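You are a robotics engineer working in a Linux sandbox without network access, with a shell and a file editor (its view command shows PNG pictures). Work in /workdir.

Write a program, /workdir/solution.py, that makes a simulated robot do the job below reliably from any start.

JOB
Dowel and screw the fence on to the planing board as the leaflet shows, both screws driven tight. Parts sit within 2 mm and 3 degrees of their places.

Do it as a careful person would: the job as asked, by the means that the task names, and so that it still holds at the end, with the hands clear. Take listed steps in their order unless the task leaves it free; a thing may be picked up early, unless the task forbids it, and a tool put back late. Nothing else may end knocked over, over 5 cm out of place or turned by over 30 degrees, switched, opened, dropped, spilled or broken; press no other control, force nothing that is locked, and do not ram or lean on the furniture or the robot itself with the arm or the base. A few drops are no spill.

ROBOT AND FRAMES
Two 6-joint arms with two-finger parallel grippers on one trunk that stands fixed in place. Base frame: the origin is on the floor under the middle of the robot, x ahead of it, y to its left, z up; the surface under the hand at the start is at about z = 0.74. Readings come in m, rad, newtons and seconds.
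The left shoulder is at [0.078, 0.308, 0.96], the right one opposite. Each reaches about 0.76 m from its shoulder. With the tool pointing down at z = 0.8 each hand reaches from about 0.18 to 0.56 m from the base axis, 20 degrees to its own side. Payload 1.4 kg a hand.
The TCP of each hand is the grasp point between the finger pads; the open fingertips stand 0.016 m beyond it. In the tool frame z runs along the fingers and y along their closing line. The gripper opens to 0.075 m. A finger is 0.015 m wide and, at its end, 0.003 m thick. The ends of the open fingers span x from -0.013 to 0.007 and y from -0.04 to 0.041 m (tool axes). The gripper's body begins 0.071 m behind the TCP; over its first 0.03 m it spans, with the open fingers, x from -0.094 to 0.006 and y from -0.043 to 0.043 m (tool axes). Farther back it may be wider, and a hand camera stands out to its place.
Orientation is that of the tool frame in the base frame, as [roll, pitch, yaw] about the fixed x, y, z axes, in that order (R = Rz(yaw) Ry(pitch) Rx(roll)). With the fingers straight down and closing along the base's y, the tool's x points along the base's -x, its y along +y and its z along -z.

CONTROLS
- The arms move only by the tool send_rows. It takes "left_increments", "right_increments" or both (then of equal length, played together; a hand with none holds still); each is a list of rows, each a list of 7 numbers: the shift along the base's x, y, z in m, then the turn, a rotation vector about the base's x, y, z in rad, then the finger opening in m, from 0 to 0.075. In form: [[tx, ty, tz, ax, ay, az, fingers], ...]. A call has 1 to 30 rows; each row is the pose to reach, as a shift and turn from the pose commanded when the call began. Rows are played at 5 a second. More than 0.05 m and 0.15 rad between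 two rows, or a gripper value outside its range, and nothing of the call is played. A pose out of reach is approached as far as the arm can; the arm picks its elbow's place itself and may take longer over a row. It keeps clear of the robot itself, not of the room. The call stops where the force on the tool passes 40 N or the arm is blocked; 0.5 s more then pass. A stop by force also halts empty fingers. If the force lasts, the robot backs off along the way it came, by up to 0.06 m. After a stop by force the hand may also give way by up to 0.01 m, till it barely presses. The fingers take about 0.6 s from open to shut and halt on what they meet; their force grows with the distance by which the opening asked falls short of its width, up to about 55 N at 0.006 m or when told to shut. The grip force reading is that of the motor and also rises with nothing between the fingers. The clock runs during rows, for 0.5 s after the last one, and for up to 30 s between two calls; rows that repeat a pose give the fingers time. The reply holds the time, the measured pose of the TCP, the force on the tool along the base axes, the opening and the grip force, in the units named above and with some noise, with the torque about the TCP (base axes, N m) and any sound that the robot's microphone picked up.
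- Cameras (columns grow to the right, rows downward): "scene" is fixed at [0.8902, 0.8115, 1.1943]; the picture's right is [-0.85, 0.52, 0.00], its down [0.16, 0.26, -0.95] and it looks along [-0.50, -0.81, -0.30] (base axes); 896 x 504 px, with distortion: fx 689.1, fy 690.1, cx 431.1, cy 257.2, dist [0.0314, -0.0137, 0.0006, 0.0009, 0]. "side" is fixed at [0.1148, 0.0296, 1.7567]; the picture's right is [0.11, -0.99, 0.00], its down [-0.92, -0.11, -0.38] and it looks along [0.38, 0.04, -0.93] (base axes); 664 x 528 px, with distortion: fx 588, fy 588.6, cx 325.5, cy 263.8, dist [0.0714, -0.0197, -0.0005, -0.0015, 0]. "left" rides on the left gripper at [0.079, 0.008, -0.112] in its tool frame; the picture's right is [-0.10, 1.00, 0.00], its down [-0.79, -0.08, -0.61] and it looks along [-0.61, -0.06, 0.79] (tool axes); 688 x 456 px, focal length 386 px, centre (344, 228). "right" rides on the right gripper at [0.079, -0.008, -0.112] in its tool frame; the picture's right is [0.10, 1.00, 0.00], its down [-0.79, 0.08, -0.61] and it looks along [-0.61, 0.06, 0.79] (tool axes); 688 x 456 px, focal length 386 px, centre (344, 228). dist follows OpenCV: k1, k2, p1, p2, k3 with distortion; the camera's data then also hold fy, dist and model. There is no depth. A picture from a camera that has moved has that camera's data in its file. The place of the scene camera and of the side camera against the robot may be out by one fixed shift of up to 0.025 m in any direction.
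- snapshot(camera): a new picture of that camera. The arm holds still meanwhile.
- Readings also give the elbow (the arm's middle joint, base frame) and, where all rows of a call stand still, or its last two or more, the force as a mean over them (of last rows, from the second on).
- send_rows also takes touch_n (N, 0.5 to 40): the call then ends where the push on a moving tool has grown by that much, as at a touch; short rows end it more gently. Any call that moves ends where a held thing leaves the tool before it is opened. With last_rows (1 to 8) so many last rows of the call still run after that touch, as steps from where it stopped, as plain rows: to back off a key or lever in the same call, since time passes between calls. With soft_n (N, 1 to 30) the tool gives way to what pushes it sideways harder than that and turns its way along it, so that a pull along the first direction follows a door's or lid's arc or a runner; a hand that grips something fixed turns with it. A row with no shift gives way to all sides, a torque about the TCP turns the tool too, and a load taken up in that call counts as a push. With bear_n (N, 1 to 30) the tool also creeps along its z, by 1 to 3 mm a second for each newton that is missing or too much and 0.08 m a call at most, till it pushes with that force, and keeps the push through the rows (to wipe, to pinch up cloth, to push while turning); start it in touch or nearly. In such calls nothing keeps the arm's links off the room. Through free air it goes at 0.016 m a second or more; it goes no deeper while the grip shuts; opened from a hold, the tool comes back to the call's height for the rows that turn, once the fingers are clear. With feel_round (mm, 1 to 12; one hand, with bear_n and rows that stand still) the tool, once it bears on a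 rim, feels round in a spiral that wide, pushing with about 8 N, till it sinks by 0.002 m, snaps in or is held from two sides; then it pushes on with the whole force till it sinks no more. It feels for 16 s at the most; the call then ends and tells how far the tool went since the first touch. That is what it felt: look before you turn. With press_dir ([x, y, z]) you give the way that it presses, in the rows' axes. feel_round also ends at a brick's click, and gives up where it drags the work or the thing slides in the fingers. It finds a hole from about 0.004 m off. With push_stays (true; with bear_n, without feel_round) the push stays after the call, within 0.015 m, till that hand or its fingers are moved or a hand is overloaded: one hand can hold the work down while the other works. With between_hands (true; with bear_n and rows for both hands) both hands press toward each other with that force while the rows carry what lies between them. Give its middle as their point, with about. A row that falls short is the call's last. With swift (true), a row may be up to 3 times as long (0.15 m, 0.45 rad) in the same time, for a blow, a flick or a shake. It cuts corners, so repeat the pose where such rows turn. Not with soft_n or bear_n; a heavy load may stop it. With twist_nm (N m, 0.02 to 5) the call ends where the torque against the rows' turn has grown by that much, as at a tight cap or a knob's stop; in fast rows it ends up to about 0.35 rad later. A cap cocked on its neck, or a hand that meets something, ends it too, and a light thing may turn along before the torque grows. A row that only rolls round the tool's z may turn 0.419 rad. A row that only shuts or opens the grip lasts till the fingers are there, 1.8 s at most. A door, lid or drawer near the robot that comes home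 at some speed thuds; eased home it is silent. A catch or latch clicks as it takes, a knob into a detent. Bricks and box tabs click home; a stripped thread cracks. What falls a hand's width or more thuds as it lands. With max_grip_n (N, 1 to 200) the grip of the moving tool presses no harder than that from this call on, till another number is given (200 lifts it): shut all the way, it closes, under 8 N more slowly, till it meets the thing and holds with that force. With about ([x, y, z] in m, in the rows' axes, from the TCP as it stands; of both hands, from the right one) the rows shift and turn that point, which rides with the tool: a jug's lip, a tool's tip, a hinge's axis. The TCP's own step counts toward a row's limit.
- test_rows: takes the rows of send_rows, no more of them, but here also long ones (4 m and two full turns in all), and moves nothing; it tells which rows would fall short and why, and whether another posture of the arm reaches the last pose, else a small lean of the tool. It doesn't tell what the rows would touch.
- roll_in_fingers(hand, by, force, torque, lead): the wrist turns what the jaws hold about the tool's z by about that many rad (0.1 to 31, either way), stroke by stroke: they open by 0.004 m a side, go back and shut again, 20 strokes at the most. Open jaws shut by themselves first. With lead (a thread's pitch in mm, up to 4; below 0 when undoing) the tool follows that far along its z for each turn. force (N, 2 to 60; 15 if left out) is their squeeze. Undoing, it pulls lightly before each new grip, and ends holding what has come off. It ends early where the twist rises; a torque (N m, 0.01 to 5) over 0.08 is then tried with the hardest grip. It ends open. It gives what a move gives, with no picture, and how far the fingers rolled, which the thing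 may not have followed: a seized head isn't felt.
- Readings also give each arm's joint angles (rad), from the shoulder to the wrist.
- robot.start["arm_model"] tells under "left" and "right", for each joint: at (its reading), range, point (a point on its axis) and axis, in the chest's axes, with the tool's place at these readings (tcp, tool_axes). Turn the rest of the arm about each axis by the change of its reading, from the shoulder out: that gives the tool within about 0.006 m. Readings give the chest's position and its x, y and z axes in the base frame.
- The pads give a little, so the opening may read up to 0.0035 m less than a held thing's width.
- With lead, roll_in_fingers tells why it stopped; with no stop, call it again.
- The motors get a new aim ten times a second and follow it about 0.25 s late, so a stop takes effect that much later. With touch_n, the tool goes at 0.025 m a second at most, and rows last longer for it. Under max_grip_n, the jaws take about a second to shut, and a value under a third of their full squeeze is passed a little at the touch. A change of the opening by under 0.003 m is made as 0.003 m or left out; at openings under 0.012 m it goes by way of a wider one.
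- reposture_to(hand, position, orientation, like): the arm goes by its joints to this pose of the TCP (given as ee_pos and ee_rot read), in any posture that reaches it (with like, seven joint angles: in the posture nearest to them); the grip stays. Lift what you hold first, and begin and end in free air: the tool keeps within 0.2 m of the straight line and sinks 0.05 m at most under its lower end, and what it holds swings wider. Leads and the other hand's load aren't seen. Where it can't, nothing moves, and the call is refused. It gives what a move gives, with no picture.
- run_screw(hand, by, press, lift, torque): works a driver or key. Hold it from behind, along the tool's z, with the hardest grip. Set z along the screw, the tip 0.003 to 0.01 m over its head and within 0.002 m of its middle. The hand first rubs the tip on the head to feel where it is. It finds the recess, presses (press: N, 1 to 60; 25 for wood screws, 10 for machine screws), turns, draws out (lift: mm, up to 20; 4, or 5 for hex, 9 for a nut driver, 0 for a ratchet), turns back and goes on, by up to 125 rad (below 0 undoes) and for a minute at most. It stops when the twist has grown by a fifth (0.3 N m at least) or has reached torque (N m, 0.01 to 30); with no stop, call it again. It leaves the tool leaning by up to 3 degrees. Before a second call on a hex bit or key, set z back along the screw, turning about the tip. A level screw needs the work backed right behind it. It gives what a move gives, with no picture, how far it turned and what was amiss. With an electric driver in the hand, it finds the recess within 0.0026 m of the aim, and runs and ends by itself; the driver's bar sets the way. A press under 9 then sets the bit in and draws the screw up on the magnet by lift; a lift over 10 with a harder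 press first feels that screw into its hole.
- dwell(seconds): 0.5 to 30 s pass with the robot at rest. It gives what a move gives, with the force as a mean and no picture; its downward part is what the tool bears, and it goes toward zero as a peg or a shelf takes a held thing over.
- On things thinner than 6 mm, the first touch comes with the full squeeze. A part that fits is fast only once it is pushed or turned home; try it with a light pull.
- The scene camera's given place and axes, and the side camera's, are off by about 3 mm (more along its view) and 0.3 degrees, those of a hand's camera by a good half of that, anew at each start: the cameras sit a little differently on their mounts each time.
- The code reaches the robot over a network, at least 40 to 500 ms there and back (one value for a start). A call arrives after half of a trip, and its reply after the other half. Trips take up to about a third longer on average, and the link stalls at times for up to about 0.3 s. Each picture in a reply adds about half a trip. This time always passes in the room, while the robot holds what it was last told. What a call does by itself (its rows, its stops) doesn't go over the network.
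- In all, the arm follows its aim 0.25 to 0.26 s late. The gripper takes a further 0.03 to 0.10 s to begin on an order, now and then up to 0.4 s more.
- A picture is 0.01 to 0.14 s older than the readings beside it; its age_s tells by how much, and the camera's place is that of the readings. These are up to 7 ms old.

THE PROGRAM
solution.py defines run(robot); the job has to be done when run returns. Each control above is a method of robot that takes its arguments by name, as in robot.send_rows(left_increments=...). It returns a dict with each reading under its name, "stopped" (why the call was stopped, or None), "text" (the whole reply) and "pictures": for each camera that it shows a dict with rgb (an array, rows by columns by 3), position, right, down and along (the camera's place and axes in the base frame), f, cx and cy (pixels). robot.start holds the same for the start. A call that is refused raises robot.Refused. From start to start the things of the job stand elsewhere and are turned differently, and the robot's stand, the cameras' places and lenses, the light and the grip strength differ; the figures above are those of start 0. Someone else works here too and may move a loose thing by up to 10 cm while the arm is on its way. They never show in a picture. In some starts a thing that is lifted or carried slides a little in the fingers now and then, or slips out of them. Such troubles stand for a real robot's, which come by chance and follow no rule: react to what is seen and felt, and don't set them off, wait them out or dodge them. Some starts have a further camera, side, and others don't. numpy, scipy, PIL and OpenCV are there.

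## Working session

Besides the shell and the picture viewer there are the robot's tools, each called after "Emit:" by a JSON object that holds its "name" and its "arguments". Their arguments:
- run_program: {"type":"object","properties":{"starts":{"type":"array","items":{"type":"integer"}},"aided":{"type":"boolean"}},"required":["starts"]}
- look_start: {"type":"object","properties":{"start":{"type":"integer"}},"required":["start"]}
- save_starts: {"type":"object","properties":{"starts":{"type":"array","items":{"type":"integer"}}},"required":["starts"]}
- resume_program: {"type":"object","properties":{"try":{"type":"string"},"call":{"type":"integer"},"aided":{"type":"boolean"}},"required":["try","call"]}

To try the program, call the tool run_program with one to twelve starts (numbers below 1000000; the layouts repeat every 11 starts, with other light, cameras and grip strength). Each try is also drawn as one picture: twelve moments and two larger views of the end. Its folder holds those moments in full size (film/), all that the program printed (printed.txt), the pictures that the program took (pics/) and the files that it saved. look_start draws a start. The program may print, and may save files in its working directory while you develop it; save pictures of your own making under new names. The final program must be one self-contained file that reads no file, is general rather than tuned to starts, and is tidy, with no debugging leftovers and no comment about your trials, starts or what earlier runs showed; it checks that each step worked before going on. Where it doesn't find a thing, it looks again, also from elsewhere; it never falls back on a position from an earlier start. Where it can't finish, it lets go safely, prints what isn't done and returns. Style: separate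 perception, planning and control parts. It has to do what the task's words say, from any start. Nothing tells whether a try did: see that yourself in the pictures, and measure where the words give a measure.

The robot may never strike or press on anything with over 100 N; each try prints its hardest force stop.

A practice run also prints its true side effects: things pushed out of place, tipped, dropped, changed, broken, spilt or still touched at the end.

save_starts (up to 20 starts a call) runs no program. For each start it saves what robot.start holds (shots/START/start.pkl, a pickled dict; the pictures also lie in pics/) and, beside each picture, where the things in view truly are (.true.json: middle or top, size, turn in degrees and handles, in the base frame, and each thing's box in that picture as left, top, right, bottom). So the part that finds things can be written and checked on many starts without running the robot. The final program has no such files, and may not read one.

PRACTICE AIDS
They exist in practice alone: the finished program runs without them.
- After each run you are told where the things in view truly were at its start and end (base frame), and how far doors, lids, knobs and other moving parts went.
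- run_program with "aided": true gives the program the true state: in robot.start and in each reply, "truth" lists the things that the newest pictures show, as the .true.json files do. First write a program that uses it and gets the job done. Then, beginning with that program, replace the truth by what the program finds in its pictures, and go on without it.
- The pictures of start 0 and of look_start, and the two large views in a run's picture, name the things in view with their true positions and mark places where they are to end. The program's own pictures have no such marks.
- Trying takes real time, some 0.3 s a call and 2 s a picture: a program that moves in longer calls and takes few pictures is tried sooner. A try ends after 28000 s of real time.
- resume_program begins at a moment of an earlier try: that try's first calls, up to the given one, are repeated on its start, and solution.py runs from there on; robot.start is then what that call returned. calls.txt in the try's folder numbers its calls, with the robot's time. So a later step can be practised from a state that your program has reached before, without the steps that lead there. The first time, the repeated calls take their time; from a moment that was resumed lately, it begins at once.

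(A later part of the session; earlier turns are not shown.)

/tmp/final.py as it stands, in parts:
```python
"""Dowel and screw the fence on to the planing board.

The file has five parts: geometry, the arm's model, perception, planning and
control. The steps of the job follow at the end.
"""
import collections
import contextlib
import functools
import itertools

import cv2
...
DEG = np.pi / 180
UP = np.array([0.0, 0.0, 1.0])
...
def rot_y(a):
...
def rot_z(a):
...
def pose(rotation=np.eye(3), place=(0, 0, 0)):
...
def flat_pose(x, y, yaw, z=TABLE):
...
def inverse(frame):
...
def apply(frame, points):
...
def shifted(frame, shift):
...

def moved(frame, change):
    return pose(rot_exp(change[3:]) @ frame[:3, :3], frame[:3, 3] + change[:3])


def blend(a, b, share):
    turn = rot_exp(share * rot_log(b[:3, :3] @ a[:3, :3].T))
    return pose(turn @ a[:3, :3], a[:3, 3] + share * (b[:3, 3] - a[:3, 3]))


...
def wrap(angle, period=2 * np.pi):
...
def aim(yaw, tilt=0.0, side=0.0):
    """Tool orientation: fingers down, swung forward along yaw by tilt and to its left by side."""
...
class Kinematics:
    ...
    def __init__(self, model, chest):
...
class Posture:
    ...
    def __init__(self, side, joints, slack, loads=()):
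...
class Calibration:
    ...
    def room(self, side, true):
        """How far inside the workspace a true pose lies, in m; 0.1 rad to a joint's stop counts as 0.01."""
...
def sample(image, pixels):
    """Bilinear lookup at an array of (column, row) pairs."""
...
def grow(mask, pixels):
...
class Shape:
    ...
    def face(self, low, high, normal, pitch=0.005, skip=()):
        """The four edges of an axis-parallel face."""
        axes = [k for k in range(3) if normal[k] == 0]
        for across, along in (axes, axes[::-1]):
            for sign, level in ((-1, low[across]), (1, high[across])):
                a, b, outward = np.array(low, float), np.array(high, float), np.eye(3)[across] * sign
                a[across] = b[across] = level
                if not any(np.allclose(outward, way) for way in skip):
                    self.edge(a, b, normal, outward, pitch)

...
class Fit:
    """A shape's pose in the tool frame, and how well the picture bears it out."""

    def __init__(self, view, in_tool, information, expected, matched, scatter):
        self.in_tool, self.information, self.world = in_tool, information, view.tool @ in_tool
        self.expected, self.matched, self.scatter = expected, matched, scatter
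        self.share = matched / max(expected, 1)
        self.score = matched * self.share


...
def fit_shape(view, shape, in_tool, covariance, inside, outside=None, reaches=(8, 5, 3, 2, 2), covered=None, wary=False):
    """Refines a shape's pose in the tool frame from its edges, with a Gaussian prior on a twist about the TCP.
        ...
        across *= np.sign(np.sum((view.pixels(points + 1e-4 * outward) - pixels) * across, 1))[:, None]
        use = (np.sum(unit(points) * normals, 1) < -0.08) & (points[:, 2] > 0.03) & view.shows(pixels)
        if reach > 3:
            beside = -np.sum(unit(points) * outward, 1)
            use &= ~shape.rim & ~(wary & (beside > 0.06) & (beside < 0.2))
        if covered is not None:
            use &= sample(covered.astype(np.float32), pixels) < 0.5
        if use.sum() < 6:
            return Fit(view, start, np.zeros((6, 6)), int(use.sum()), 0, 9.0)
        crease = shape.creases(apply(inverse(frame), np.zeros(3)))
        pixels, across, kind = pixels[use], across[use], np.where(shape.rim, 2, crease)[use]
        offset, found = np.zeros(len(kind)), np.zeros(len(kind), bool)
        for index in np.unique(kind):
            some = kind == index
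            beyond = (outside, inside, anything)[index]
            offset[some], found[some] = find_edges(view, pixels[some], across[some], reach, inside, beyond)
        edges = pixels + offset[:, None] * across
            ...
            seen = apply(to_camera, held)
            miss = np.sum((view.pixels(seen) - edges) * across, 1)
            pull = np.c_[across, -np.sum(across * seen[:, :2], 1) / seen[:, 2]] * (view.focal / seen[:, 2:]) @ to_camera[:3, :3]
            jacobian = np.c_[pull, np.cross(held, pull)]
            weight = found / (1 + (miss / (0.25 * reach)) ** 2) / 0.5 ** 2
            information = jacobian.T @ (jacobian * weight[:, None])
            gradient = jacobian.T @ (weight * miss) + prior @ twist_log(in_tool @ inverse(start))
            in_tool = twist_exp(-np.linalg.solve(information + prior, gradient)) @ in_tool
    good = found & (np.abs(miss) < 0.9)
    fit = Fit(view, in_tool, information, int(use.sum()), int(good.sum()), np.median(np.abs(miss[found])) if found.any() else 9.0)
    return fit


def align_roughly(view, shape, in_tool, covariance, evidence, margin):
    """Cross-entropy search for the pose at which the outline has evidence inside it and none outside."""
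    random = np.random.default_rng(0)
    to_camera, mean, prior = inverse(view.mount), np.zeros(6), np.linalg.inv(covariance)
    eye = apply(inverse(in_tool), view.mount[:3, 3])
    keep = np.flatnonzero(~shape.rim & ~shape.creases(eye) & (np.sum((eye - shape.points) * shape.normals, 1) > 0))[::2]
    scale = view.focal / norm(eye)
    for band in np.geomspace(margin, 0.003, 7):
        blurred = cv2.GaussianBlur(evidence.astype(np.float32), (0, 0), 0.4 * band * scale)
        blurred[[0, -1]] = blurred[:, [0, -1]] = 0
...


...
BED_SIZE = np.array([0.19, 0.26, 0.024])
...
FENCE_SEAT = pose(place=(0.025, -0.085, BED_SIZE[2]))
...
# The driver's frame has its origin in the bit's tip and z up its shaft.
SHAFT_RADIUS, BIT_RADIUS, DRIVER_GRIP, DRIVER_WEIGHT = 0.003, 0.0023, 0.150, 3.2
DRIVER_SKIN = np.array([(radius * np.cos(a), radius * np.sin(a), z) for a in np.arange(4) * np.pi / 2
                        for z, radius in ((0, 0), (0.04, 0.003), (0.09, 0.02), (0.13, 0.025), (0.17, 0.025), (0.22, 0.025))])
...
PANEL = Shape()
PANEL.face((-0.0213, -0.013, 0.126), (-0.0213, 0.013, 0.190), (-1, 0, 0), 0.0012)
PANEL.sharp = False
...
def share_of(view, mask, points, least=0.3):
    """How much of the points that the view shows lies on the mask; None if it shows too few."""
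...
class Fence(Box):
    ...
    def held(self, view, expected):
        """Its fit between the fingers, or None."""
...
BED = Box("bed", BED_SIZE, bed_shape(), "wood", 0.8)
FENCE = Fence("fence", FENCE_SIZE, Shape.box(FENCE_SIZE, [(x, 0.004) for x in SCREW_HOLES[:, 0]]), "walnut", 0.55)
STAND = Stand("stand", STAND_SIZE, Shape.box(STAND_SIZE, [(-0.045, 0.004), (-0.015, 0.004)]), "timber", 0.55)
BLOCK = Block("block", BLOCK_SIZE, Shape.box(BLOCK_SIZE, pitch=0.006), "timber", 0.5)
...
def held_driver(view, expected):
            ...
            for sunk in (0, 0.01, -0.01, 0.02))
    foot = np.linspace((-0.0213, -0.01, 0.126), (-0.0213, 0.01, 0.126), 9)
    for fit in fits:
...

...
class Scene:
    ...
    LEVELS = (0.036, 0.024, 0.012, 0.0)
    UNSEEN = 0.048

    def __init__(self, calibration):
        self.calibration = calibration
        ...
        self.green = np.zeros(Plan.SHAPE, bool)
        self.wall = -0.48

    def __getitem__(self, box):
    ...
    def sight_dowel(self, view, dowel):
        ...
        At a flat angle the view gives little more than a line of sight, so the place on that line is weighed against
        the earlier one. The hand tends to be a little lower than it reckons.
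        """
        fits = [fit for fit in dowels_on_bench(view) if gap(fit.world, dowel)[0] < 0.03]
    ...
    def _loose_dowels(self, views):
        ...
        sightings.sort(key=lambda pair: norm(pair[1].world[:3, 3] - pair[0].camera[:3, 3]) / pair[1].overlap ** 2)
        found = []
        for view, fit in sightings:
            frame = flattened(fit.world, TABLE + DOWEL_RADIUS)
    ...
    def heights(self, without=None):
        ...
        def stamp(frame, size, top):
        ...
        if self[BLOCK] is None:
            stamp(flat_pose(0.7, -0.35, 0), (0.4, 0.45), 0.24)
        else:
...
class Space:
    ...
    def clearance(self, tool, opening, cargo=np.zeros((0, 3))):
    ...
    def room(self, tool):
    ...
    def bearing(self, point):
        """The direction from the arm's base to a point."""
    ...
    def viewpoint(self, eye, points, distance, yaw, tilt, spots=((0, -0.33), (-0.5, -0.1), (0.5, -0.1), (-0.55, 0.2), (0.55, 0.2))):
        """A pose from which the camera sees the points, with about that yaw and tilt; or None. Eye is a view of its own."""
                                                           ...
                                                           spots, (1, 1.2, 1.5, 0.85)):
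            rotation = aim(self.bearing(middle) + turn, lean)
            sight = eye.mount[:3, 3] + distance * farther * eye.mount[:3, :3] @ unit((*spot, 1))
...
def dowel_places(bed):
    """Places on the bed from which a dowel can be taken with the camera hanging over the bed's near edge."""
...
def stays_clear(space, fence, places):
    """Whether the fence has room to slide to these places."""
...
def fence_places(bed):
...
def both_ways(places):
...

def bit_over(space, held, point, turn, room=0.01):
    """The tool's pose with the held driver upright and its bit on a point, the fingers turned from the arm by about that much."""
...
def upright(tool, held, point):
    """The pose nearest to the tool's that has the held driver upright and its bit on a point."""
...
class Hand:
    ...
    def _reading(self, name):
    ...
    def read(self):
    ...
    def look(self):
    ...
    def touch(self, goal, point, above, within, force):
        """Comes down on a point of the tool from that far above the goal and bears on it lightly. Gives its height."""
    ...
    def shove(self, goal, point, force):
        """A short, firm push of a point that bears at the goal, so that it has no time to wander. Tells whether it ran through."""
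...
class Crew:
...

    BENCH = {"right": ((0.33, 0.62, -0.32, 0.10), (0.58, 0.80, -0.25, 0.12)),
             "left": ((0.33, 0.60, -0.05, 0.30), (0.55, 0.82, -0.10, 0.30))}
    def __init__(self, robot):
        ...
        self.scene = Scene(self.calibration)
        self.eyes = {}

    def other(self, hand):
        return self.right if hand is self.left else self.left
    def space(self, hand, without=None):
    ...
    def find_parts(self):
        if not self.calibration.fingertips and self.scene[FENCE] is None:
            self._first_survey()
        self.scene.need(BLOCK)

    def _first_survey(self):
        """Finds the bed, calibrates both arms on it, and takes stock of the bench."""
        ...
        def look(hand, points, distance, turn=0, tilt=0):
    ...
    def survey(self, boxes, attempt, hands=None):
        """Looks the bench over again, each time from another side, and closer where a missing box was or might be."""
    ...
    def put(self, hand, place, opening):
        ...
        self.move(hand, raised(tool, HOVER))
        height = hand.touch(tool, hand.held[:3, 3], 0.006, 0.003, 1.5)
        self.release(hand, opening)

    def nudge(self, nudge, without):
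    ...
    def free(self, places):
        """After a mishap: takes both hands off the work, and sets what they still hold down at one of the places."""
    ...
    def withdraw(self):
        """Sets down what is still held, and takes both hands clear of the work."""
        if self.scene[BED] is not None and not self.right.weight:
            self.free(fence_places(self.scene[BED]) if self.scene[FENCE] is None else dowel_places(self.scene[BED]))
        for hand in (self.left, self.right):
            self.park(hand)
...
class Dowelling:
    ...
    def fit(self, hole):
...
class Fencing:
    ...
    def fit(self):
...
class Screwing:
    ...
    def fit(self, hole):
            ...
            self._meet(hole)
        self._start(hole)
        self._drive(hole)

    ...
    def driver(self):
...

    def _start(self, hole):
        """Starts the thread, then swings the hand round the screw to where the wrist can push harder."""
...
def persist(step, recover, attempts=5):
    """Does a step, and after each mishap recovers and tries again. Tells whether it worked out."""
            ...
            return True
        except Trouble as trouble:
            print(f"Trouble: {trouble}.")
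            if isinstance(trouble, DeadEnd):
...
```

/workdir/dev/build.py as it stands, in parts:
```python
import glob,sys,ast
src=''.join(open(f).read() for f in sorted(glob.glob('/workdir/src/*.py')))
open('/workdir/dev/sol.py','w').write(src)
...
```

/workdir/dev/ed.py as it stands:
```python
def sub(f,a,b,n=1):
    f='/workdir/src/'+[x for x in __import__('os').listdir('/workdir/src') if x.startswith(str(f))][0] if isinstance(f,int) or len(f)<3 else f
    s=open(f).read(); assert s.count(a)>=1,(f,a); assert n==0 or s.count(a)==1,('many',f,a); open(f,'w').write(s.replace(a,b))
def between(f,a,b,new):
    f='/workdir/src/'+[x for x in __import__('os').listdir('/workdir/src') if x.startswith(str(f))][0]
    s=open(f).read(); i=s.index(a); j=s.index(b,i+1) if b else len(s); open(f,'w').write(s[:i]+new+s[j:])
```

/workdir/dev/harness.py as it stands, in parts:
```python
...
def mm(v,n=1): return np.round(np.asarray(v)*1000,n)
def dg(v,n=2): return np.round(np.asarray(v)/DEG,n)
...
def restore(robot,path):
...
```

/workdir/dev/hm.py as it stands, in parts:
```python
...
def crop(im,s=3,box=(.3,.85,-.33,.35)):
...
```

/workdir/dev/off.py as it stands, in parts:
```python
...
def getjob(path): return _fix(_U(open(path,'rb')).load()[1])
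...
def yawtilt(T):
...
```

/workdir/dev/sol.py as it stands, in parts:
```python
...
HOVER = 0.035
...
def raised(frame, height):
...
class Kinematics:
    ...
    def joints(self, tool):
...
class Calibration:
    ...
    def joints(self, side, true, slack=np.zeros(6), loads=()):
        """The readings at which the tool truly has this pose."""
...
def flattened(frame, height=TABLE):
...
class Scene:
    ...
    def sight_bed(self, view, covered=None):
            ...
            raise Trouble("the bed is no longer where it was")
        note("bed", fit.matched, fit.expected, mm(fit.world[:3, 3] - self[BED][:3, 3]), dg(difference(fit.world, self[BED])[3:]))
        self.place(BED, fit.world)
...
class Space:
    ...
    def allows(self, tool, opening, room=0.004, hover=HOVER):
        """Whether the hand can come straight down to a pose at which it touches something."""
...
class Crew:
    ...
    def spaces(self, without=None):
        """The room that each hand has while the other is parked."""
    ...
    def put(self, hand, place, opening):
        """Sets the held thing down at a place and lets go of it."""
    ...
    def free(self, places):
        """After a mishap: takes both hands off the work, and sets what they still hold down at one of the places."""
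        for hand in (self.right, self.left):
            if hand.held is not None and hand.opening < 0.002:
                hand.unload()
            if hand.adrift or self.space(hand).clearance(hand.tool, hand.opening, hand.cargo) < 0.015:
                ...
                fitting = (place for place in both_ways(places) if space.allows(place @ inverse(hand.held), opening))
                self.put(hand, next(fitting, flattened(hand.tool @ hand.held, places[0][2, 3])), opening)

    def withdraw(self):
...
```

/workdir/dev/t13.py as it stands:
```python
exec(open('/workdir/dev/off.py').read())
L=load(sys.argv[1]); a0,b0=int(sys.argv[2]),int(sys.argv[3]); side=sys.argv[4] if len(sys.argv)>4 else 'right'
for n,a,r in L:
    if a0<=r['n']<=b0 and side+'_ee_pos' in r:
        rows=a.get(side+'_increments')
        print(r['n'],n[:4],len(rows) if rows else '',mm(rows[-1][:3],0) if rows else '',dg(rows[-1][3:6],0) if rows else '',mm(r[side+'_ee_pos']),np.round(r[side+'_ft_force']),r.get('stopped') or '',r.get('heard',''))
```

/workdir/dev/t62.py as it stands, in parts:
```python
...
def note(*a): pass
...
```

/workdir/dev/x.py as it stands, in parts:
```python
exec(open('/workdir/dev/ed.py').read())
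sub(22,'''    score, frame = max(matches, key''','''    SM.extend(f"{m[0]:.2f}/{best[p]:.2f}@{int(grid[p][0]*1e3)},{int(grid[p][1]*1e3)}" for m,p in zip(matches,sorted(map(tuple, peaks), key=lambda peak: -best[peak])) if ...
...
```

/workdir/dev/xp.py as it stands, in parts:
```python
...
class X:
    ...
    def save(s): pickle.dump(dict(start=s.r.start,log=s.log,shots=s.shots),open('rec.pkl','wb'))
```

View /workdir/v/m.png

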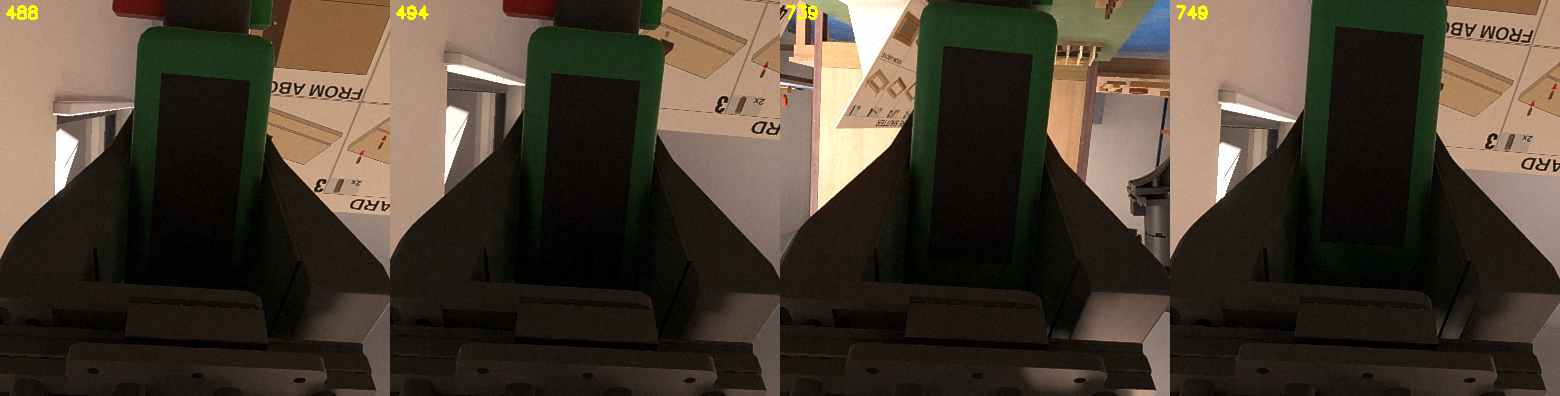

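```bash
cd /workdir; cp -r src src_077; cat > /tmp/p.py <<'E'
exec(open('/workdir/dev/ed.py').read())
between(0,'''"""Dowel and screw''','''import collections''','''"""Dowel and screw the fence on to the planing board.

The hand cameras find the parts and calibrate both arms on the bed. The dowels and
the fence are felt into place and shoved home; the screws are carried on the
electric driver's magnet and driven until its clutch clicks.

The parts of this file: geometry, the arm's model, perception, planning, control,
and the steps of the job. Poses are 4 x 4 matrices; units are m, rad and N.
"""
''')
between(0,'def moved(','def blend(','')
sub(20,'''        for across, along in (axes, axes[::-1]):''','''        for across in axes:''')
sub(20,'''    def __init__(self, view, in_tool, information, expected, matched, scatter):''','''    def __init__(self, view, in_tool, information, expected, matched):''')
sub(20,'''        self.expected, self.matched, self.scatter = expected, matched, scatter
        self.share = matched / max(expected, 1)
''','''        self.matched, self.share = matched, matched / max(expected, 1)
''')
sub(20,'''np.zeros((6, 6)), int(use.sum()), 0, 9.0)''','''np.zeros((6, 6)), int(use.sum()), 0)''')
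between(20,'''    good = found & (np.abs(miss) < 0.9)''','''def align_roughly''','''    return Fit(view, in_tool, information, int(use.sum()), int(np.sum(found & (np.abs(miss) < 0.9))))


''')
import re
for f in glob.glob('/workdir/src/*.py'):
    s=open(f).read(); open(f,'w').write(s.replace('fit.expected','round(fit.share, 2)'))
sub(24,'''    UNSEEN = 0.048
''','''    UNSEEN = 0.048
    TOOL_CORNER = (flat_pose(0.7, -0.35, 0), (0.4, 0.45), 0.24)  # Kept clear of until the tall tools have been seen.
''')
sub(24,'''stamp(flat_pose(0.7, -0.35, 0), (0.4, 0.45), 0.24)''','''stamp(*self.TOOL_CORNER)''')
sub(24,'''        self.wall = -0.48
''','''        self.wall = -0.48  # How far the arms may go to the right; it grows with the bench that is seen.
''')
sub(24,'''        the earlier one. The hand tends to be a little lower than it reckons.
''','''        the earlier one.
''')
sub(45,'''    BENCH = {"right": ((0.33,''','''    # The near and the far area that each arm's camera searches.
    BENCH = {"right": ((0.33,''')
sub(45,'''        self.eyes = {}
''','''        self.eyes = {}
        self.surveyed = False
''')
sub(45,'''        if not self.calibration.fingertips and self.scene[FENCE] is None:
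            self._first_survey()
''','''        if not self.surveyed:
            self._first_survey()
            self.surveyed = True
''')
sub(45,'''        height = hand.touch(tool, hand.held[:3, 3], 0.006, 0.003, 1.5)
        note("put", mm(height))
''','''        hand.touch(tool, hand.held[:3, 3], 0.006, 0.003, 1.5)
''')
sub(45,'''        if self.scene[BED] is not None and not self.right.weight:
            self.free(fence_places(self.scene[BED]) if self.scene[FENCE] is None else dowel_places(self.scene[BED]))
''','''        if self.scene[BED] is not None:
            places = driver_places if self.right.weight else fence_places if self.scene[FENCE] is None else dowel_places
            self.free(places(self.scene[BED]))
''')
sub(30,'''def bit_over(''','''def driver_places(bed):
    """Places on the bed where the driver can be laid flat, should it not go back into its block."""
    lying = pose(rot_y(np.pi / 2)) @ pose(place=-UP * DRIVER_GRIP)
    return [bed @ flat_pose(0.025, 0.04, turn * DEG, BED_SIZE[2] + DRIVER_RADIUS) @ lying for turn in (0, 20, -20, 45, -45, 70)]


def bit_over(''')
sub(22,'''SHAFT_RADIUS, BIT_RADIUS, DRIVER_GRIP, DRIVER_WEIGHT = 0.003, 0.0023, 0.150, 3.2
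''','''DRIVER_RADIUS, SHAFT_RADIUS, BIT_RADIUS = 0.0213, 0.003, 0.0023
DRIVER_GRIP, DRIVER_WEIGHT = 0.150, 3.2
''')
sub(22,'''PANEL.face((-0.0213, -0.013, 0.126), (-0.0213, 0.013, 0.190), (-1, 0, 0), 0.0012)''','''PANEL.face((-DRIVER_RADIUS, -0.013, 0.126), (-DRIVER_RADIUS, 0.013, 0.190), (-1, 0, 0), 0.0012)''')
sub(22,'''np.linspace((-0.0213, -0.01, 0.126), (-0.0213, 0.01, 0.126), 9)''','''np.linspace((-DRIVER_RADIUS, -0.01, 0.126), (-DRIVER_RADIUS, 0.01, 0.126), 9)''')
sub(50,'''        self._start(hole)
''','''        self._start()
''')
sub(50,'''    def _start(self, hole):''','''    def _start(self):''')
sub(50,'''        except Trouble as trouble:
            print(''','''        except Exception as trouble:  # A computation that fails on an odd picture is a mishap like any other.
            print(''')
E
grep -n "^def sub\|^def between\|glob" dev/ed.py; sed -i '1i import glob' /tmp/p.py; python3 /tmp/p.py; python3 dev/build.py check; python3 dev/lint.py /tmp/final.py; awk 'length>128 {print FILENAME":"FNR": "$0}' src/*.py | grep -v "note("
```

```text
1:def sub(f,a,b,n=1):
4:def between(f,a,b,new):
undefined self top 827
undefined frame top 827
undefined grid top 827
2840 lines; longest 145 ; over 130: 16 over 120: 77
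src/20_view.py:354:         scores.append(cv2.filter2D(evidence, -1, inner / inner.sum() - 0.5 * outer / outer.sum(), borderType=cv2.BORDER_CONSTANT))
src/22_things.py:213:     grey = sample(grow(view.steel | view.glint, 1) * np.clip((view.blue - 0.02) / 0.18, 0, 1 + np.float32(0.6) * view.glint), pixels)
src/22_things.py:226:     return fit_shape(view, shape, inverse(view.tool) @ frame, lying(view, frame, shift, turn, 0.05), *masks, reaches=(4, 3, 2, 2))
src/22_things.py:350:         sides = [share_of(view, mask, apply(fit.world, foot + UP * step)) or 0 for mask, step in ((dark, 0.0015), (view.green, -0.0015))]
src/30_plan.py:44:         limb = np.r_[np.linspace(joints[2], joints[3], 5), joints[4] + np.outer((0, 0.035, 0.068), axes[4]), apply(tool, [(-0.044, 0, -0.125)])]
src/30_plan.py:54:                    apart.min() - self.ARMS_APART, skin[:, 0].min() - self.ROBOT_FRONT, np.min(centres[:, 1] - radii) - self.wall)
src/30_plan.py:108:     def viewpoint(self, eye, points, distance, yaw, tilt, spots=((0, -0.33), (-0.5, -0.1), (0.5, -0.1), (-0.55, 0.2), (0.55, 0.2))):
src/30_plan.py:130:                                                             ((-0.45, -0.25), (0.45, -0.25)), (0.17, 0.2, 0.24, 0.28, 0.33, 0.39, 0.46)):
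src/30_plan.py:197:     for space, tilt, (turn, skew, side, offset, opening, holding, cost) in itertools.product(spaces, (-25, 0, 15, 30, 40, 45, 48, 51, 53), ways):
src/30_plan.py:272:     for half, offset, skew in itertools.product((0, np.pi), (0, 0.02, 0.035, 0.05, -0.02, -0.035), (0, -12, 12, -22, 22, -30, 30)):
src/30_plan.py:310:         if fence[2, 2] < 0.999 or not stays_clear(space, fence, [shifted(fence, inward * stroke * share) for share in (0.5, 1)]):
src/30_plan.py:393:     """The tool's pose with the held driver upright and its bit on a point, the fingers turned from the arm by about that much."""
src/40_hand.py:94:         """The command that holds the tool at the goal. The joints are springs; those that turn in some sense trail by their friction."""
src/40_hand.py:105:             self.link.call("reposture_to", hand=self.side, position=command[:3, 3].tolist(), like=list(self._reading("joint angles")),
src/40_hand.py:115:         cost = [max(d / step, a / turn, 0 if self.push else bend) + 1e-9 for (d, a), bend in zip(map(gap, path, path[1:]), bends)]
src/40_hand.py:210:         """A short, firm push of a point that bears at the goal, so that it has no time to wander. Tells whether it ran through."""
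src/45_crew.py:93:         for hand, distance, wanted, angles in ((self.right, 0.25, 5, ((90, -30), (0, 30), (-90, -25), (45, 0), (-45, 0), (0, -20))),
src/45_crew.py:99:         for points, distance, turn, tilt in ((near, 0.33, -60, -20), (near, 0.33, 30, -15), (far, 0.4, 0, 15), (far, 0.4, -50, 5)):
src/45_crew.py:148:                     outlooks = [other._replace(error=other.error * (1.5 if abs(wrap(other.way - outlook.way)) < 20 * DEG else 1))
src/50_job.py:108:         for tool in itertools.islice((tool for tool in tools if space.room(tool) > 0.005 and space.clearance(tool, 0.01) > 0.01), 0, 9, 8):
src/50_job.py:156:         """Shoves the dowel down with the fingertips, harder if need be, until it stands as low as it should and goes no deeper."""
src/50_job.py:268:         seat = max((FENCE_SEAT @ pose(rot_z(turn)) for turn in (0, np.pi)), key=lambda seat: space.room(scene[BED] @ seat @ inverse(hand.held)))
src/50_job.py:365:         crew.survey([STAND] * bool(self.slots) + [BLOCK] * scene.driver_home, attempt, None if scene.driver_home else [crew.left])
src/50_job.py:570:             if link.clicks > clicks or not hand.shove(upright(hand.tool, hand.held, self.driver[:3, 3] - UP * 0.001), self.bit, force):
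```

```bash
cd /workdir; cat > /tmp/p.py <<'E'
exec(open('/workdir/dev/ed.py').read())
sub(20,'''        scores.append(cv2.filter2D(evidence, -1, inner / inner.sum() - 0.5 * outer / outer.sum(), borderType=cv2.BORDER_CONSTANT))''',
'''        kernel = inner / inner.sum() - 0.5 * outer / outer.sum()
        scores.append(cv2.filter2D(evidence, -1, kernel, borderType=cv2.BORDER_CONSTANT))''')
sub(22,'''    grey = sample(grow(view.steel | view.glint, 1) * np.clip((view.blue - 0.02) / 0.18, 0, 1 + np.float32(0.6) * view.glint), pixels)
    score = cv2.filter2D(grey, -1,''','''    grey = np.clip((view.blue - 0.02) / 0.18, 0, 1 + np.float32(0.6) * view.glint) * grow(view.steel | view.glint, 1)
    score = cv2.filter2D(sample(grey, pixels), -1,''')
sub(22,'''    return fit_shape(view, shape, inverse(view.tool) @ frame, lying(view, frame, shift, turn, 0.05), *masks, reaches=(4, 3, 2, 2))''',
'''    covariance = lying(view, frame, shift, turn, 0.05)
    return fit_shape(view, shape, inverse(view.tool) @ frame, covariance, *masks, reaches=(4, 3, 2, 2))''')
sub(22,'''        sides = [share_of(view, mask, apply(fit.world, foot + UP * step)) or 0 for mask, step in ((dark, 0.0015), (view.green, -0.0015))]''',
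'''        sides = [share_of(view, mask, apply(fit.world, foot + UP * step)) or 0
                 for mask, step in ((dark, 0.0015), (view.green, -0.0015))]''')
sub(30,'''axes[4]), apply(tool, [(-0.044, 0, -0.125)])]''','''axes[4]),
                     apply(tool, [(-0.044, 0, -0.125)])]''')
sub(30,'''skin[:, 0].min() - self.ROBOT_FRONT, np.min(centres''','''skin[:, 0].min() - self.ROBOT_FRONT,
                   np.min(centres''')
between(30,'''    def viewpoint(self''','''            rotation = aim(self.bearing(middle) + turn, lean)''','''    def viewpoint(self, eye, points, distance, yaw, tilt):
        """A pose from which the camera sees the points, with about that yaw and tilt; or None. Eye is a view of its own."""
        middle, options = np.mean(points, 0), []
        spots = (0, -0.33), (-0.5, -0.1), (0.5, -0.1), (-0.55, 0.2), (0.55, 0.2)
        for turn, lean, spot, farther in itertools.product(np.arange(-120, 121, 15) * DEG, np.arange(-35, 56, 10) * DEG,
                                                           spots, (1, 1.2, 1.5, 0.85)):
''')
sub(30,'''        found = []
        for turn, lean, spot, distance in''','''        found, distances = [], (0.17, 0.2, 0.24, 0.28, 0.33, 0.39, 0.46)
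        for turn, lean, spot, distance in''')
sub(30,'''((-0.45, -0.25), (0.45, -0.25)), (0.17, 0.2, 0.24, 0.28, 0.33, 0.39, 0.46)):''','''((-0.45, -0.25), (0.45, -0.25)), distances):''')
sub(30,'''    for space, tilt, (turn, skew, side, offset, opening, holding, cost) in itertools.product(spaces, (-25, 0, 15, 30, 40, 45, 48, 51, 53), ways):
''','''    for space, tilt, way in itertools.product(spaces, (-25, 0, 15, 30, 40, 45, 48, 51, 53), ways):
        turn, skew, side, offset, opening, holding, cost = way
''')
sub(30,'''(0, 0.02, 0.035, 0.05, -0.02, -0.035), (0, -12, 12, -22, 22, -30, 30)):''','''(0, 0.02, 0.035, 0.05, -0.02, -0.035),
                                                (0, -12, 12, -22, 22, -30, 30)):''')
sub(30,'''        if fence[2, 2] < 0.999 or not stays_clear(space, fence, [shifted(fence, inward * stroke * share) for share in (0.5, 1)]):''',
'''        passed = [shifted(fence, inward * stroke * share) for share in (0.5, 1)]
        if fence[2, 2] < 0.999 or not stays_clear(space, fence, passed):''')
sub(30,'''"""The tool's pose with the held driver upright and its bit on a point, the fingers turned from the arm by about that much."""''',
'''"""The tool's pose with the held driver upright, its bit on a point, and the fingers turned by about that much."""''')
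sub(40,'''"""The command that holds the tool at the goal. The joints are springs; those that turn in some sense trail by their friction."""''',
'''"""The command that holds the tool at the goal. The joints are springs, and friction makes those that turn trail."""''')
sub(40,'''position=command[:3, 3].tolist(), like=list(self._reading("joint angles")),
                           orientation=Rotation.from_matrix(command[:3, :3]).as_euler("xyz").tolist())''','''position=command[:3, 3].tolist(),
                           orientation=Rotation.from_matrix(command[:3, :3]).as_euler("xyz").tolist(),
                           like=list(self._reading("joint angles")))''')
sub(40,'''+ 1e-9 for (d, a), bend in''','''+ 1e-9
                for (d, a), bend in''')
sub(40,'''"""A short, firm push of a point that bears at the goal, so that it has no time to wander. Tells whether it ran through."""''',
'''"""A firm push of a point that bears at the goal, too short for it to wander. Tells whether it ran through."""''')
sub(45,'''        for hand, distance, wanted, angles in ((self.right, 0.25, 5, ((90, -30), (0, 30), (-90, -25), (45, 0), (-45, 0), (0, -20))),
                                               (self.left, 0.32, 2, ((10, -5), (-20, 35), (-30, 10), (30, 15), (0, 20)))):
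''','''        rounds = ((self.right, 0.25, 5, ((90, -30), (0, 30), (-90, -25), (45, 0), (-45, 0), (0, -20))),
                  (self.left, 0.32, 2, ((10, -5), (-20, 35), (-30, 10), (30, 15), (0, 20))))
        for hand, distance, wanted, angles in rounds:
''')
sub(45,'''        for points, distance, turn, tilt in ((near, 0.33, -60, -20), (near, 0.33, 30, -15), (far, 0.4, 0, 15), (far, 0.4, -50, 5)):
            look(self.left, points, distance, turn, tilt)
''','''        for outlook in ((near, 0.33, -60, -20), (near, 0.33, 30, -15), (far, 0.4, 0, 15), (far, 0.4, -50, 5)):
            look(self.left, *outlook)
''')
sub(45,'''                    outlooks = [other._replace(error=other.error * (1.5 if abs(wrap(other.way - outlook.way)) < 20 * DEG else 1))
                                for other in outlooks]
''','''                    outlooks = [other._replace(error=1.5 * other.error) if abs(wrap(other.way - outlook.way)) < 20 * DEG
                                else other for other in outlooks]
''')
sub(50,'''        for tool in itertools.islice((tool for tool in tools if space.room(tool) > 0.005 and space.clearance(tool, 0.01) > 0.01), 0, 9, 8):
''','''        tools = (tool for tool in tools if space.room(tool) > 0.005 and space.clearance(tool, 0.01) > 0.01)
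        for tool in itertools.islice(tools, 0, 9, 8):
''')
sub(50,'''"""Shoves the dowel down with the fingertips, harder if need be, until it stands as low as it should and goes no deeper."""''',
'''"""Shoves the dowel with the fingertips, harder if need be, until it is down and goes no deeper."""''')
sub(50,'''        seat = max((FENCE_SEAT @ pose(rot_z(turn)) for turn in (0, np.pi)), key=lambda seat: space.room(scene[BED] @ seat @ inverse(hand.held)))''',
'''        seat = max(both_ways([FENCE_SEAT]), key=lambda seat: space.room(scene[BED] @ seat @ inverse(hand.held)))''')
sub(50,'''        crew.survey([STAND] * bool(self.slots) + [BLOCK] * scene.driver_home, attempt, None if scene.driver_home else [crew.left])
''','''        wanted = [STAND] * bool(self.slots) + [BLOCK] * scene.driver_home
        crew.survey(wanted, attempt, None if scene.driver_home else [crew.left])
''')
sub(50,'''            if link.clicks > clicks or not hand.shove(upright(hand.tool, hand.held, self.driver[:3, 3] - UP * 0.001), self.bit, force):
''','''            goal = upright(hand.tool, hand.held, self.driver[:3, 3] - UP * 0.001)
            if link.clicks > clicks or not hand.shove(goal, self.bit, force):
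''')
E
python3 /tmp/p.py; python3 dev/build.py check; python3 dev/lint.py /tmp/final.py; grep -n "spots=" src/*.py; python3 dev/t62.py | head -6
grep -a "CHECKPOINT" runs/077_start146/notes.txt; cat > dev/e27.py <<'E'
@guarded
def run(robot):
    job=restore(robot,'/workdir/runs/077_start146/screw2.pkl'); crew=job.crew; S=job.S
    print(persist(crew.withdraw,lambda a:None,3))
E
python3 dev/build.py dev/e27.py
```

```text
undefined self top 828
undefined frame top 828
undefined grid top 828
2855 lines; longest 128 ; over 130: 0 over 120: 53
/workdir/runs/065_start68 [Errno 2] No such file or directory: '/workdir/runs/065_start68/screw1.pkl'
266 50
present old [0.   0.   0.   0.06 0.58 0.88 0.91 0.94]
present new [0.17 0.3  0.49 0.6  0.86 1.11 1.18 1.23]
absent old [0.   0.   0.   0.   0.   0.   0.2  0.23]
absent new [0.   0.   0.   0.   0.   0.   0.2  0.23]
30 CHECKPOINT findingtheparts
150 CHECKPOINT dowel1
316 CHECKPOINT dowel2
468 CHECKPOINT thefence
563 CHECKPOINT screw1
650 CHECKPOINT screw2Exception ignored on flushing sys.stdout:
BrokenPipeError: [Errno 32] Broken pipe
```

Emit:
{"name": "resume_program", "arguments": {"try": "runs/077_start146", "call": 650}}

```text
start 146: the program ran to its end; ended at 1015 s after 9 calls; force stops 5, the hardest at 43 N; side effects: none; picture: runs/078_start146/film.png
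truly, at the start (base frame, m): rebated birch bed middle [0.495, -0.13, 0.752], turned 88.0 degrees; walnut fence middle [0.678, 0.076, 0.751], turned -175.0 degrees; wooden dowel middle [0.681, -0.075, 0.744], turned 74.0 degrees; wooden dowel middle [0.544, 0.108, 0.744], turned -156.0 degrees; wood screw middle [0.465, 0.071, 0.763], turned 10.0 degrees; wood screw middle [0.494, 0.076, 0.763], turned 10.0 degrees; walnut peg middle [0.455, 0.321, 0.765], turned 90.0 degrees; walnut peg middle [0.455, 0.289, 0.765], turned 90.0 degrees; walnut peg middle [0.455, 0.257, 0.765], turned 90.0 degrees; peg block middle [0.455, 0.273, 0.751], turned -90.0 degrees; screw stand middle [0.45, 0.068, 0.756], turned 10.0 degrees; walnut peg middle [0.455, 0.225, 0.765], turned 90.0 degrees; electric cross screwdriver middle [0.617, -0.371, 0.899], turned 0.0 degrees; way bar (green end pushed in: it drives in; red: o middle [0.617, -0.376, 0.848], slid to 0.005 (shut -0.005, open 0.005)
truly, at the end (base frame, m): rebated birch bed middle [0.496, -0.13, 0.752], turned 87.0 degrees; walnut fence middle [0.517, -0.216, 0.775], turned 177.0 degrees; wooden dowel middle [0.57, -0.218, 0.763], turned 140.0 degrees; wooden dowel middle [0.464, -0.213, 0.763], turned 155.0 degrees; wood screw middle [0.497, -0.215, 0.768], turned -32.0 degrees; wood screw middle [0.537, -0.217, 0.768], turned -35.0 degrees; walnut peg middle [0.455, 0.321, 0.765], turned 90.0 degrees; walnut peg middle [0.455, 0.289, 0.765], turned 90.0 degrees; walnut peg middle [0.455, 0.257, 0.765], turned 90.0 degrees; peg block middle [0.455, 0.273, 0.751], turned -90.0 degrees; walnut peg middle [0.455, 0.225, 0.765], turned 90.0 degrees; electric cross screwdriver shaft middle [0.508, -0.171, 0.788],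 turned to -5244.9 degrees (shut 0.0, open 360.0); way bar (green end pushed in: it drives in; red: o middle [0.509, -0.117, 0.787], slid to 0.005 (shut -0.005, open 0.005); tenoned rail middle [0.635, 0.297, 0.756], turned -91.0 degrees; screw stand middle [0.447, 0.066, 0.756], turned 9.0 degrees; slotted stile middle [0.575, 0.16, 0.756], turned 1.0 degrees
truly, parts that move: way bar (green end pushed in: it drives in; red: o slides from -5 (shut) to 5 (open) mm: 5 at the start, 5 to 5 on the way, 5 at the end; electric cross screwdriver shaft turns from 0 (shut) to 360 (open) degrees: -5244.9 at the start, -5244.9 to -5244.9 on the way, -5244.9 at the end
True
```

```bash
cd /workdir; python3 dev/t13.py runs/078_start146 650 660 | cut -c1-150; python3 - <<'E'
from PIL import Image
im=Image.open('/workdir/runs/078_start146/film.png'); im.crop((0,600,1280,1000)).save('/workdir/v/m.png')
E
```

```text
651 send 2 [-2.  0. -5.] [ 0. -1.  0.] [ 536.2 -211.8  976.4] [-3.  1. -4.]  
652 send 4 [  2.  -3. -21.] [ 0. -1. -0.] [ 536.2 -213.7  956.4] [ 1.  0. -3.]  
653 send 7 [ -1.   4. -22.] [-0.  1. -0.] [ 535.8 -211.6  944.1] [ 1. -1.  0.]  
654 send 1 [-1. -3. -1.] [-1.  0. -0.] [ 536.1 -213.7  944.2] [-3.  1. -3.]  
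655 send 2 [0. 0. 0.] [0. 0. 0.] [ 535.8 -213.   944.4] [-1.  1. -1.]  
656 send 4 [0. 0. 0.] [0. 0. 0.] [ 539.  -212.5  946.7] [ 2.  0. -1.]  thud
657 send 1 [ 1. -2. -4.] [-1.  0. -0.] [ 538.9 -212.9  947.2] [-0. -1. -0.]  
658 send 5 [-1. -0. 39.] [-0. -0.  0.] [ 538.2 -212.2  981.5] [-5.  1. -2.]  
659 send 16 [-236. -169.    3.] [-34.  44. -72.] [ 304.2 -381.1  989.8] [ 2. -0.  1.]  
```

View /workdir/v/m.png

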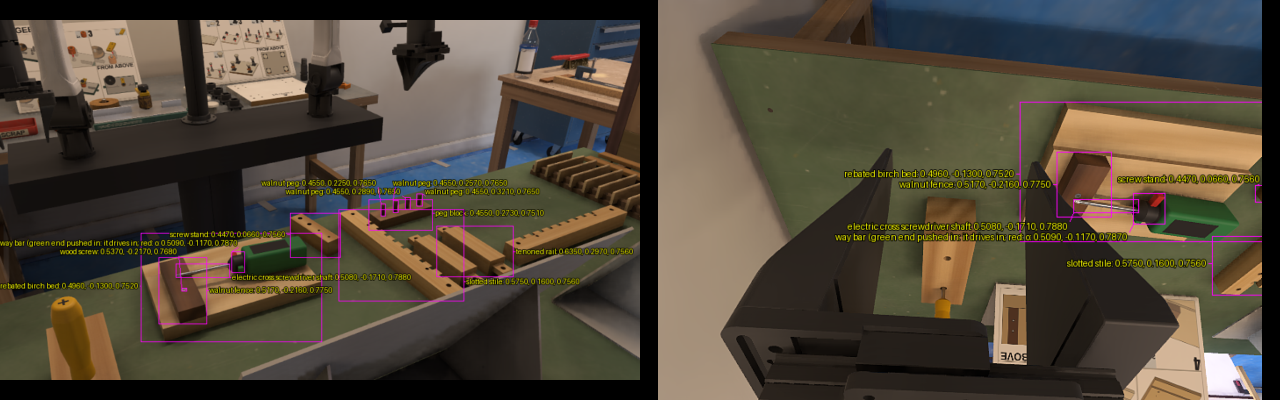

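```bash
cd /workdir; cat > dev/t67.py <<'E'
exec(open('/workdir/dev/off.py').read())
for run in ('077_start146','077_start143','077_start149'):
    job=getjob(f'/workdir/runs/{run}/screw2.pkl'); crew=job.crew; held=crew.right.held; sp=crew.spaces()[0]; bed=crew.scene[BED]
    print(run)
    for tip in (90,80,70):
      for turn in (0,-45,45,70,90,110):
        lying=pose(rot_y(tip*DEG))@pose(place=-UP*DRIVER_GRIP)
        p=bed@flat_pose(0.025,0.04,turn*DEG,BED_SIZE[2]+DRIVER_RADIUS)@lying; t=p@inverse(held)
        if tip==90: print('  ',tip,turn,yawtilt(t),mm(t[:3,3],0),mm(sp.room(t)),mm(sp.room(raised(t,HOVER))),mm(sp.clearance(t,.06)),dg(crew.right.arm.joints(t),0))
print(dg(crew.right.arm.low,0),dg(crew.right.arm.high,0))
E
python3 dev/t67.py
```

```text
077_start146
   90 0 [ -2. -32.] [532. -86. 785.] -134.5 -135.7 5.9 [ 19.  89.  14. 107.  11.  18.]
   90 -45 [-47. -32.] [530. -93. 785.] -55.4 -57.1 -1.4 [12. 89. 14. 95. 27. 54.]
   90 45 [ 43. -32.] [528. -80. 785.] -140.1 -141.2 5.9 [ 29.  89.  14. 108.  -8. -12.]
   90 70 [ 68. -32.] [525. -79. 785.] -110.6 -111.9 5.9 [ 33.  89.  14. 104. -17. -30.]
   90 90 [ 88. -32.] [521. -78. 785.] -71.3 -72.8 5.9 [ 37.  89.  14.  99. -24. -47.]
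   90 110 [108. -32.] [518. -79. 785.] -19.7 -21.7 5.9 [ 39.  88.  14.  90. -30. -66.]
077_start143
   90 0 [  5. -28.] [ 469. -136.  785.] -53.7 -55.7 6.0 [ 18.  88.  14. 106.   6.  12.]
   90 -45 [-40. -28.] [ 469. -136.  785.] -6.1 -18.6 6.0 [10. 80. 29. 90. 21. 46.]
   90 45 [ 50. -28.] [ 470. -136.  785.] -45.0 -47.0 6.0 [ 28.  88.  14. 104. -10. -20.]
   90 70 [ 75. -28.] [ 470. -136.  785.] -21.2 -27.8 6.0 [ 32.  88.  14. 100. -19. -39.]
   90 90 [ 95. -28.] [ 470. -136.  785.] 23.1 14.4 6.0 [ 35.  69.  51.  75. -24. -57.]
   90 110 [115. -28.] [ 471. -136.  785.] 60.4 51.4 6.0 [ 37.  56.  77.  53. -28. -77.]
077_start149
   90 0 [ -6. -31.] [502.  21. 784.] -136.1 -137.6 5.2 [ 29.  89.  14. 103.  17.  31.]
   90 -45 [-51. -31.] [500.  16. 784.] -34.2 -36.4 0.1 [23. 88. 14. 87. 30. 72.]
   90 45 [ 39. -31.] [500.  27. 784.] -169.5 -170.7 5.2 [ 37.  89.  14. 108.  -1.  -2.]
   90 70 [ 64. -31.] [498.  29. 784.] -155.5 -156.8 5.2 [ 42.  89.  14. 106. -11. -19.]
   90 90 [ 84. -31.] [495.  29. 784.] -127.9 -129.4 5.2 [ 45.  89.  14. 102. -19. -35.]
   90 110 [104. -31.] [493.  29. 784.] -86.9 -88.7 5.2 [ 48.  89.  14.  96. -25. -52.]
[-148.  -88.    2.  -88.  -88. -118.] [173. 118. 175.  88.  88. 118.]
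```

```bash
cd /workdir; cat > /tmp/p.py <<'E'
exec(open('/workdir/dev/ed.py').read())
sub(30,'''    return [bed @ flat_pose(0.025, 0.04, turn * DEG, BED_SIZE[2] + DRIVER_RADIUS) @ lying for turn in (0, 20, -20, 45, -45, 70)]''',
'''    return [bed @ flat_pose(0.025, 0.055, turn * DEG, BED_SIZE[2] + DRIVER_RADIUS) @ lying
            for turn in (130, 140, 150, 120, -130, -140, -120, -110)]''')
sub(45,'''                self.put(hand, next(fitting, flattened(hand.tool @ hand.held, places[0][2, 3])), opening)
''','''                place = next(fitting, None if hand.weight else flattened(hand.tool @ hand.held, places[0][2, 3]))
                if place is not None:
                    self.put(hand, place, opening)
''')
sub(45,'''        """After a mishap: takes both hands off the work, and sets what they still hold down at one of the places."""''',
'''        """After a mishap: takes both hands off the work, and sets what they still hold down at one of the places.

        If none will do, a small part is set down where it is; the driver would fall over, so it is kept.
        """''')
E
python3 /tmp/p.py; cat > dev/t67.py <<'E'
exec(open('/workdir/dev/off.py').read())
for run in sorted(glob.glob('/workdir/runs/077_*')):
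    job=getjob(f'{run}/screw2.pkl'); crew=job.crew; held=crew.right.held; sp=crew.spaces()[0]; bed=crew.scene[BED]
    print(run[-3:],[int(sp.allows(p@inverse(held),.06)) for p in driver_places(bed)],[int(sp.allows(p@pose(rot_z(np.pi))@inverse(held),.06)) for p in driver_places(bed)])
E
python3 dev/t67.py; python3 dev/build.py dev/e27.py
```

```text
143 [1, 1, 0, 1, 0, 0, 0, 0] [0, 0, 0, 0, 0, 0, 0, 0]
144 [1, 1, 1, 1, 0, 0, 0, 0] [0, 0, 0, 0, 0, 0, 0, 0]
145 [1, 1, 1, 0, 0, 0, 0, 0] [0, 0, 0, 0, 0, 0, 0, 0]
146 [1, 1, 1, 0, 0, 0, 0, 0] [0, 0, 0, 0, 0, 0, 0, 0]
147 [1, 1, 0, 1, 0, 0, 0, 0] [0, 0, 0, 0, 0, 0, 0, 0]
148 [1, 1, 0, 1, 0, 0, 0, 0] [0, 0, 0, 0, 0, 0, 0, 0]
149 [0, 0, 1, 0, 0, 0, 0, 0] [0, 0, 0, 0, 0, 0, 0, 0]
150 [1, 1, 1, 0, 0, 0, 0, 0] [0, 0, 0, 0, 0, 0, 0, 0]
151 [1, 1, 1, 1, 0, 0, 0, 0] [0, 0, 0, 0, 0, 0, 0, 0]
152 [1, 1, 1, 0, 0, 0, 0, 0] [0, 0, 0, 0, 0, 0, 0, 0]
230 [1, 1, 1, 1, 0, 0, 0, 0] [0, 0, 0, 0, 0, 0, 0, 0]
```

Emit:
{"name": "resume_program", "arguments": {"try": "runs/077_start146", "call": 650}}

```text
start 146: the program ran to its end; ended at 1022 s after 9 calls; force stops 0; side effects: none; picture: runs/079_start146/film.png
truly, at the start (base frame, m): rebated birch bed middle [0.495, -0.13, 0.752], turned 88.0 degrees; walnut fence middle [0.678, 0.076, 0.751], turned -175.0 degrees; wooden dowel middle [0.681, -0.075, 0.744], turned 74.0 degrees; wooden dowel middle [0.544, 0.108, 0.744], turned -156.0 degrees; wood screw middle [0.465, 0.071, 0.763], turned 10.0 degrees; wood screw middle [0.494, 0.076, 0.763], turned 10.0 degrees; walnut peg middle [0.455, 0.321, 0.765], turned 90.0 degrees; walnut peg middle [0.455, 0.289, 0.765], turned 90.0 degrees; walnut peg middle [0.455, 0.257, 0.765], turned 90.0 degrees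; peg block middle [0.455, 0.273, 0.751], turned -90.0 degrees; screw stand middle [0.45, 0.068, 0.756], turned 10.0 degrees; walnut peg middle [0.455, 0.225, 0.765], turned 90.0 degrees; electric cross screwdriver middle [0.617, -0.371, 0.899], turned 0.0 degrees; way bar (green end pushed in: it drives in; red: o middle [0.617, -0.376, 0.848], slid to 0.005 (shut -0.005, open 0.005)
truly, at the end (base frame, m): rebated birch bed middle [0.496, -0.13, 0.752], turned 87.0 degrees; walnut fence middle [0.517, -0.216, 0.775], turned 177.0 degrees; wood screw middle [0.497, -0.215, 0.768], turned -32.0 degrees; wood screw middle [0.537, -0.217, 0.768], turned -35.0 degrees; walnut peg middle [0.455, 0.321, 0.765], turned 90.0 degrees; walnut peg middle [0.455, 0.289, 0.765], turned 90.0 degrees; walnut peg middle [0.455, 0.257, 0.765], turned 90.0 degrees; peg block middle [0.455, 0.273, 0.751], turned -90.0 degrees; walnut peg middle [0.455, 0.225, 0.765], turned 90.0 degrees; tenoned rail middle [0.635, 0.297, 0.756], turned -91.0 degrees; screw stand middle [0.447, 0.066, 0.756], turned 9.0 degrees; slotted stile middle [0.575, 0.16, 0.756], turned 1.0 degrees; electric cross screwdriver shaft middle [0.587, -0.157, 0.785], turned to -5244.9 degrees (shut 0.0, open 360.0); tool block middle [0.66, -0.37, 0.775], turned 0.0 degrees; cross screwdriver middle [0.701, -0.37, 0.841], turned 0.0 degrees; way bar (green end pushed in: it drives in; red: o middle [0.558, -0.112, 0.785], slid to 0.005 (shut -0.005, open 0.005)
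truly, parts that move: way bar (green end pushed in: it drives in; red: o slides from -5 (shut) to 5 (open) mm: 5 at the start, 5 to 5 on the way, 5 at the end; electric cross screwdriver shaft turns from 0 (shut) to 360 (open) degrees: -5244.9 at the start, -5244.9 to -5244.9 on the way, -5244.9 at the end
True
```

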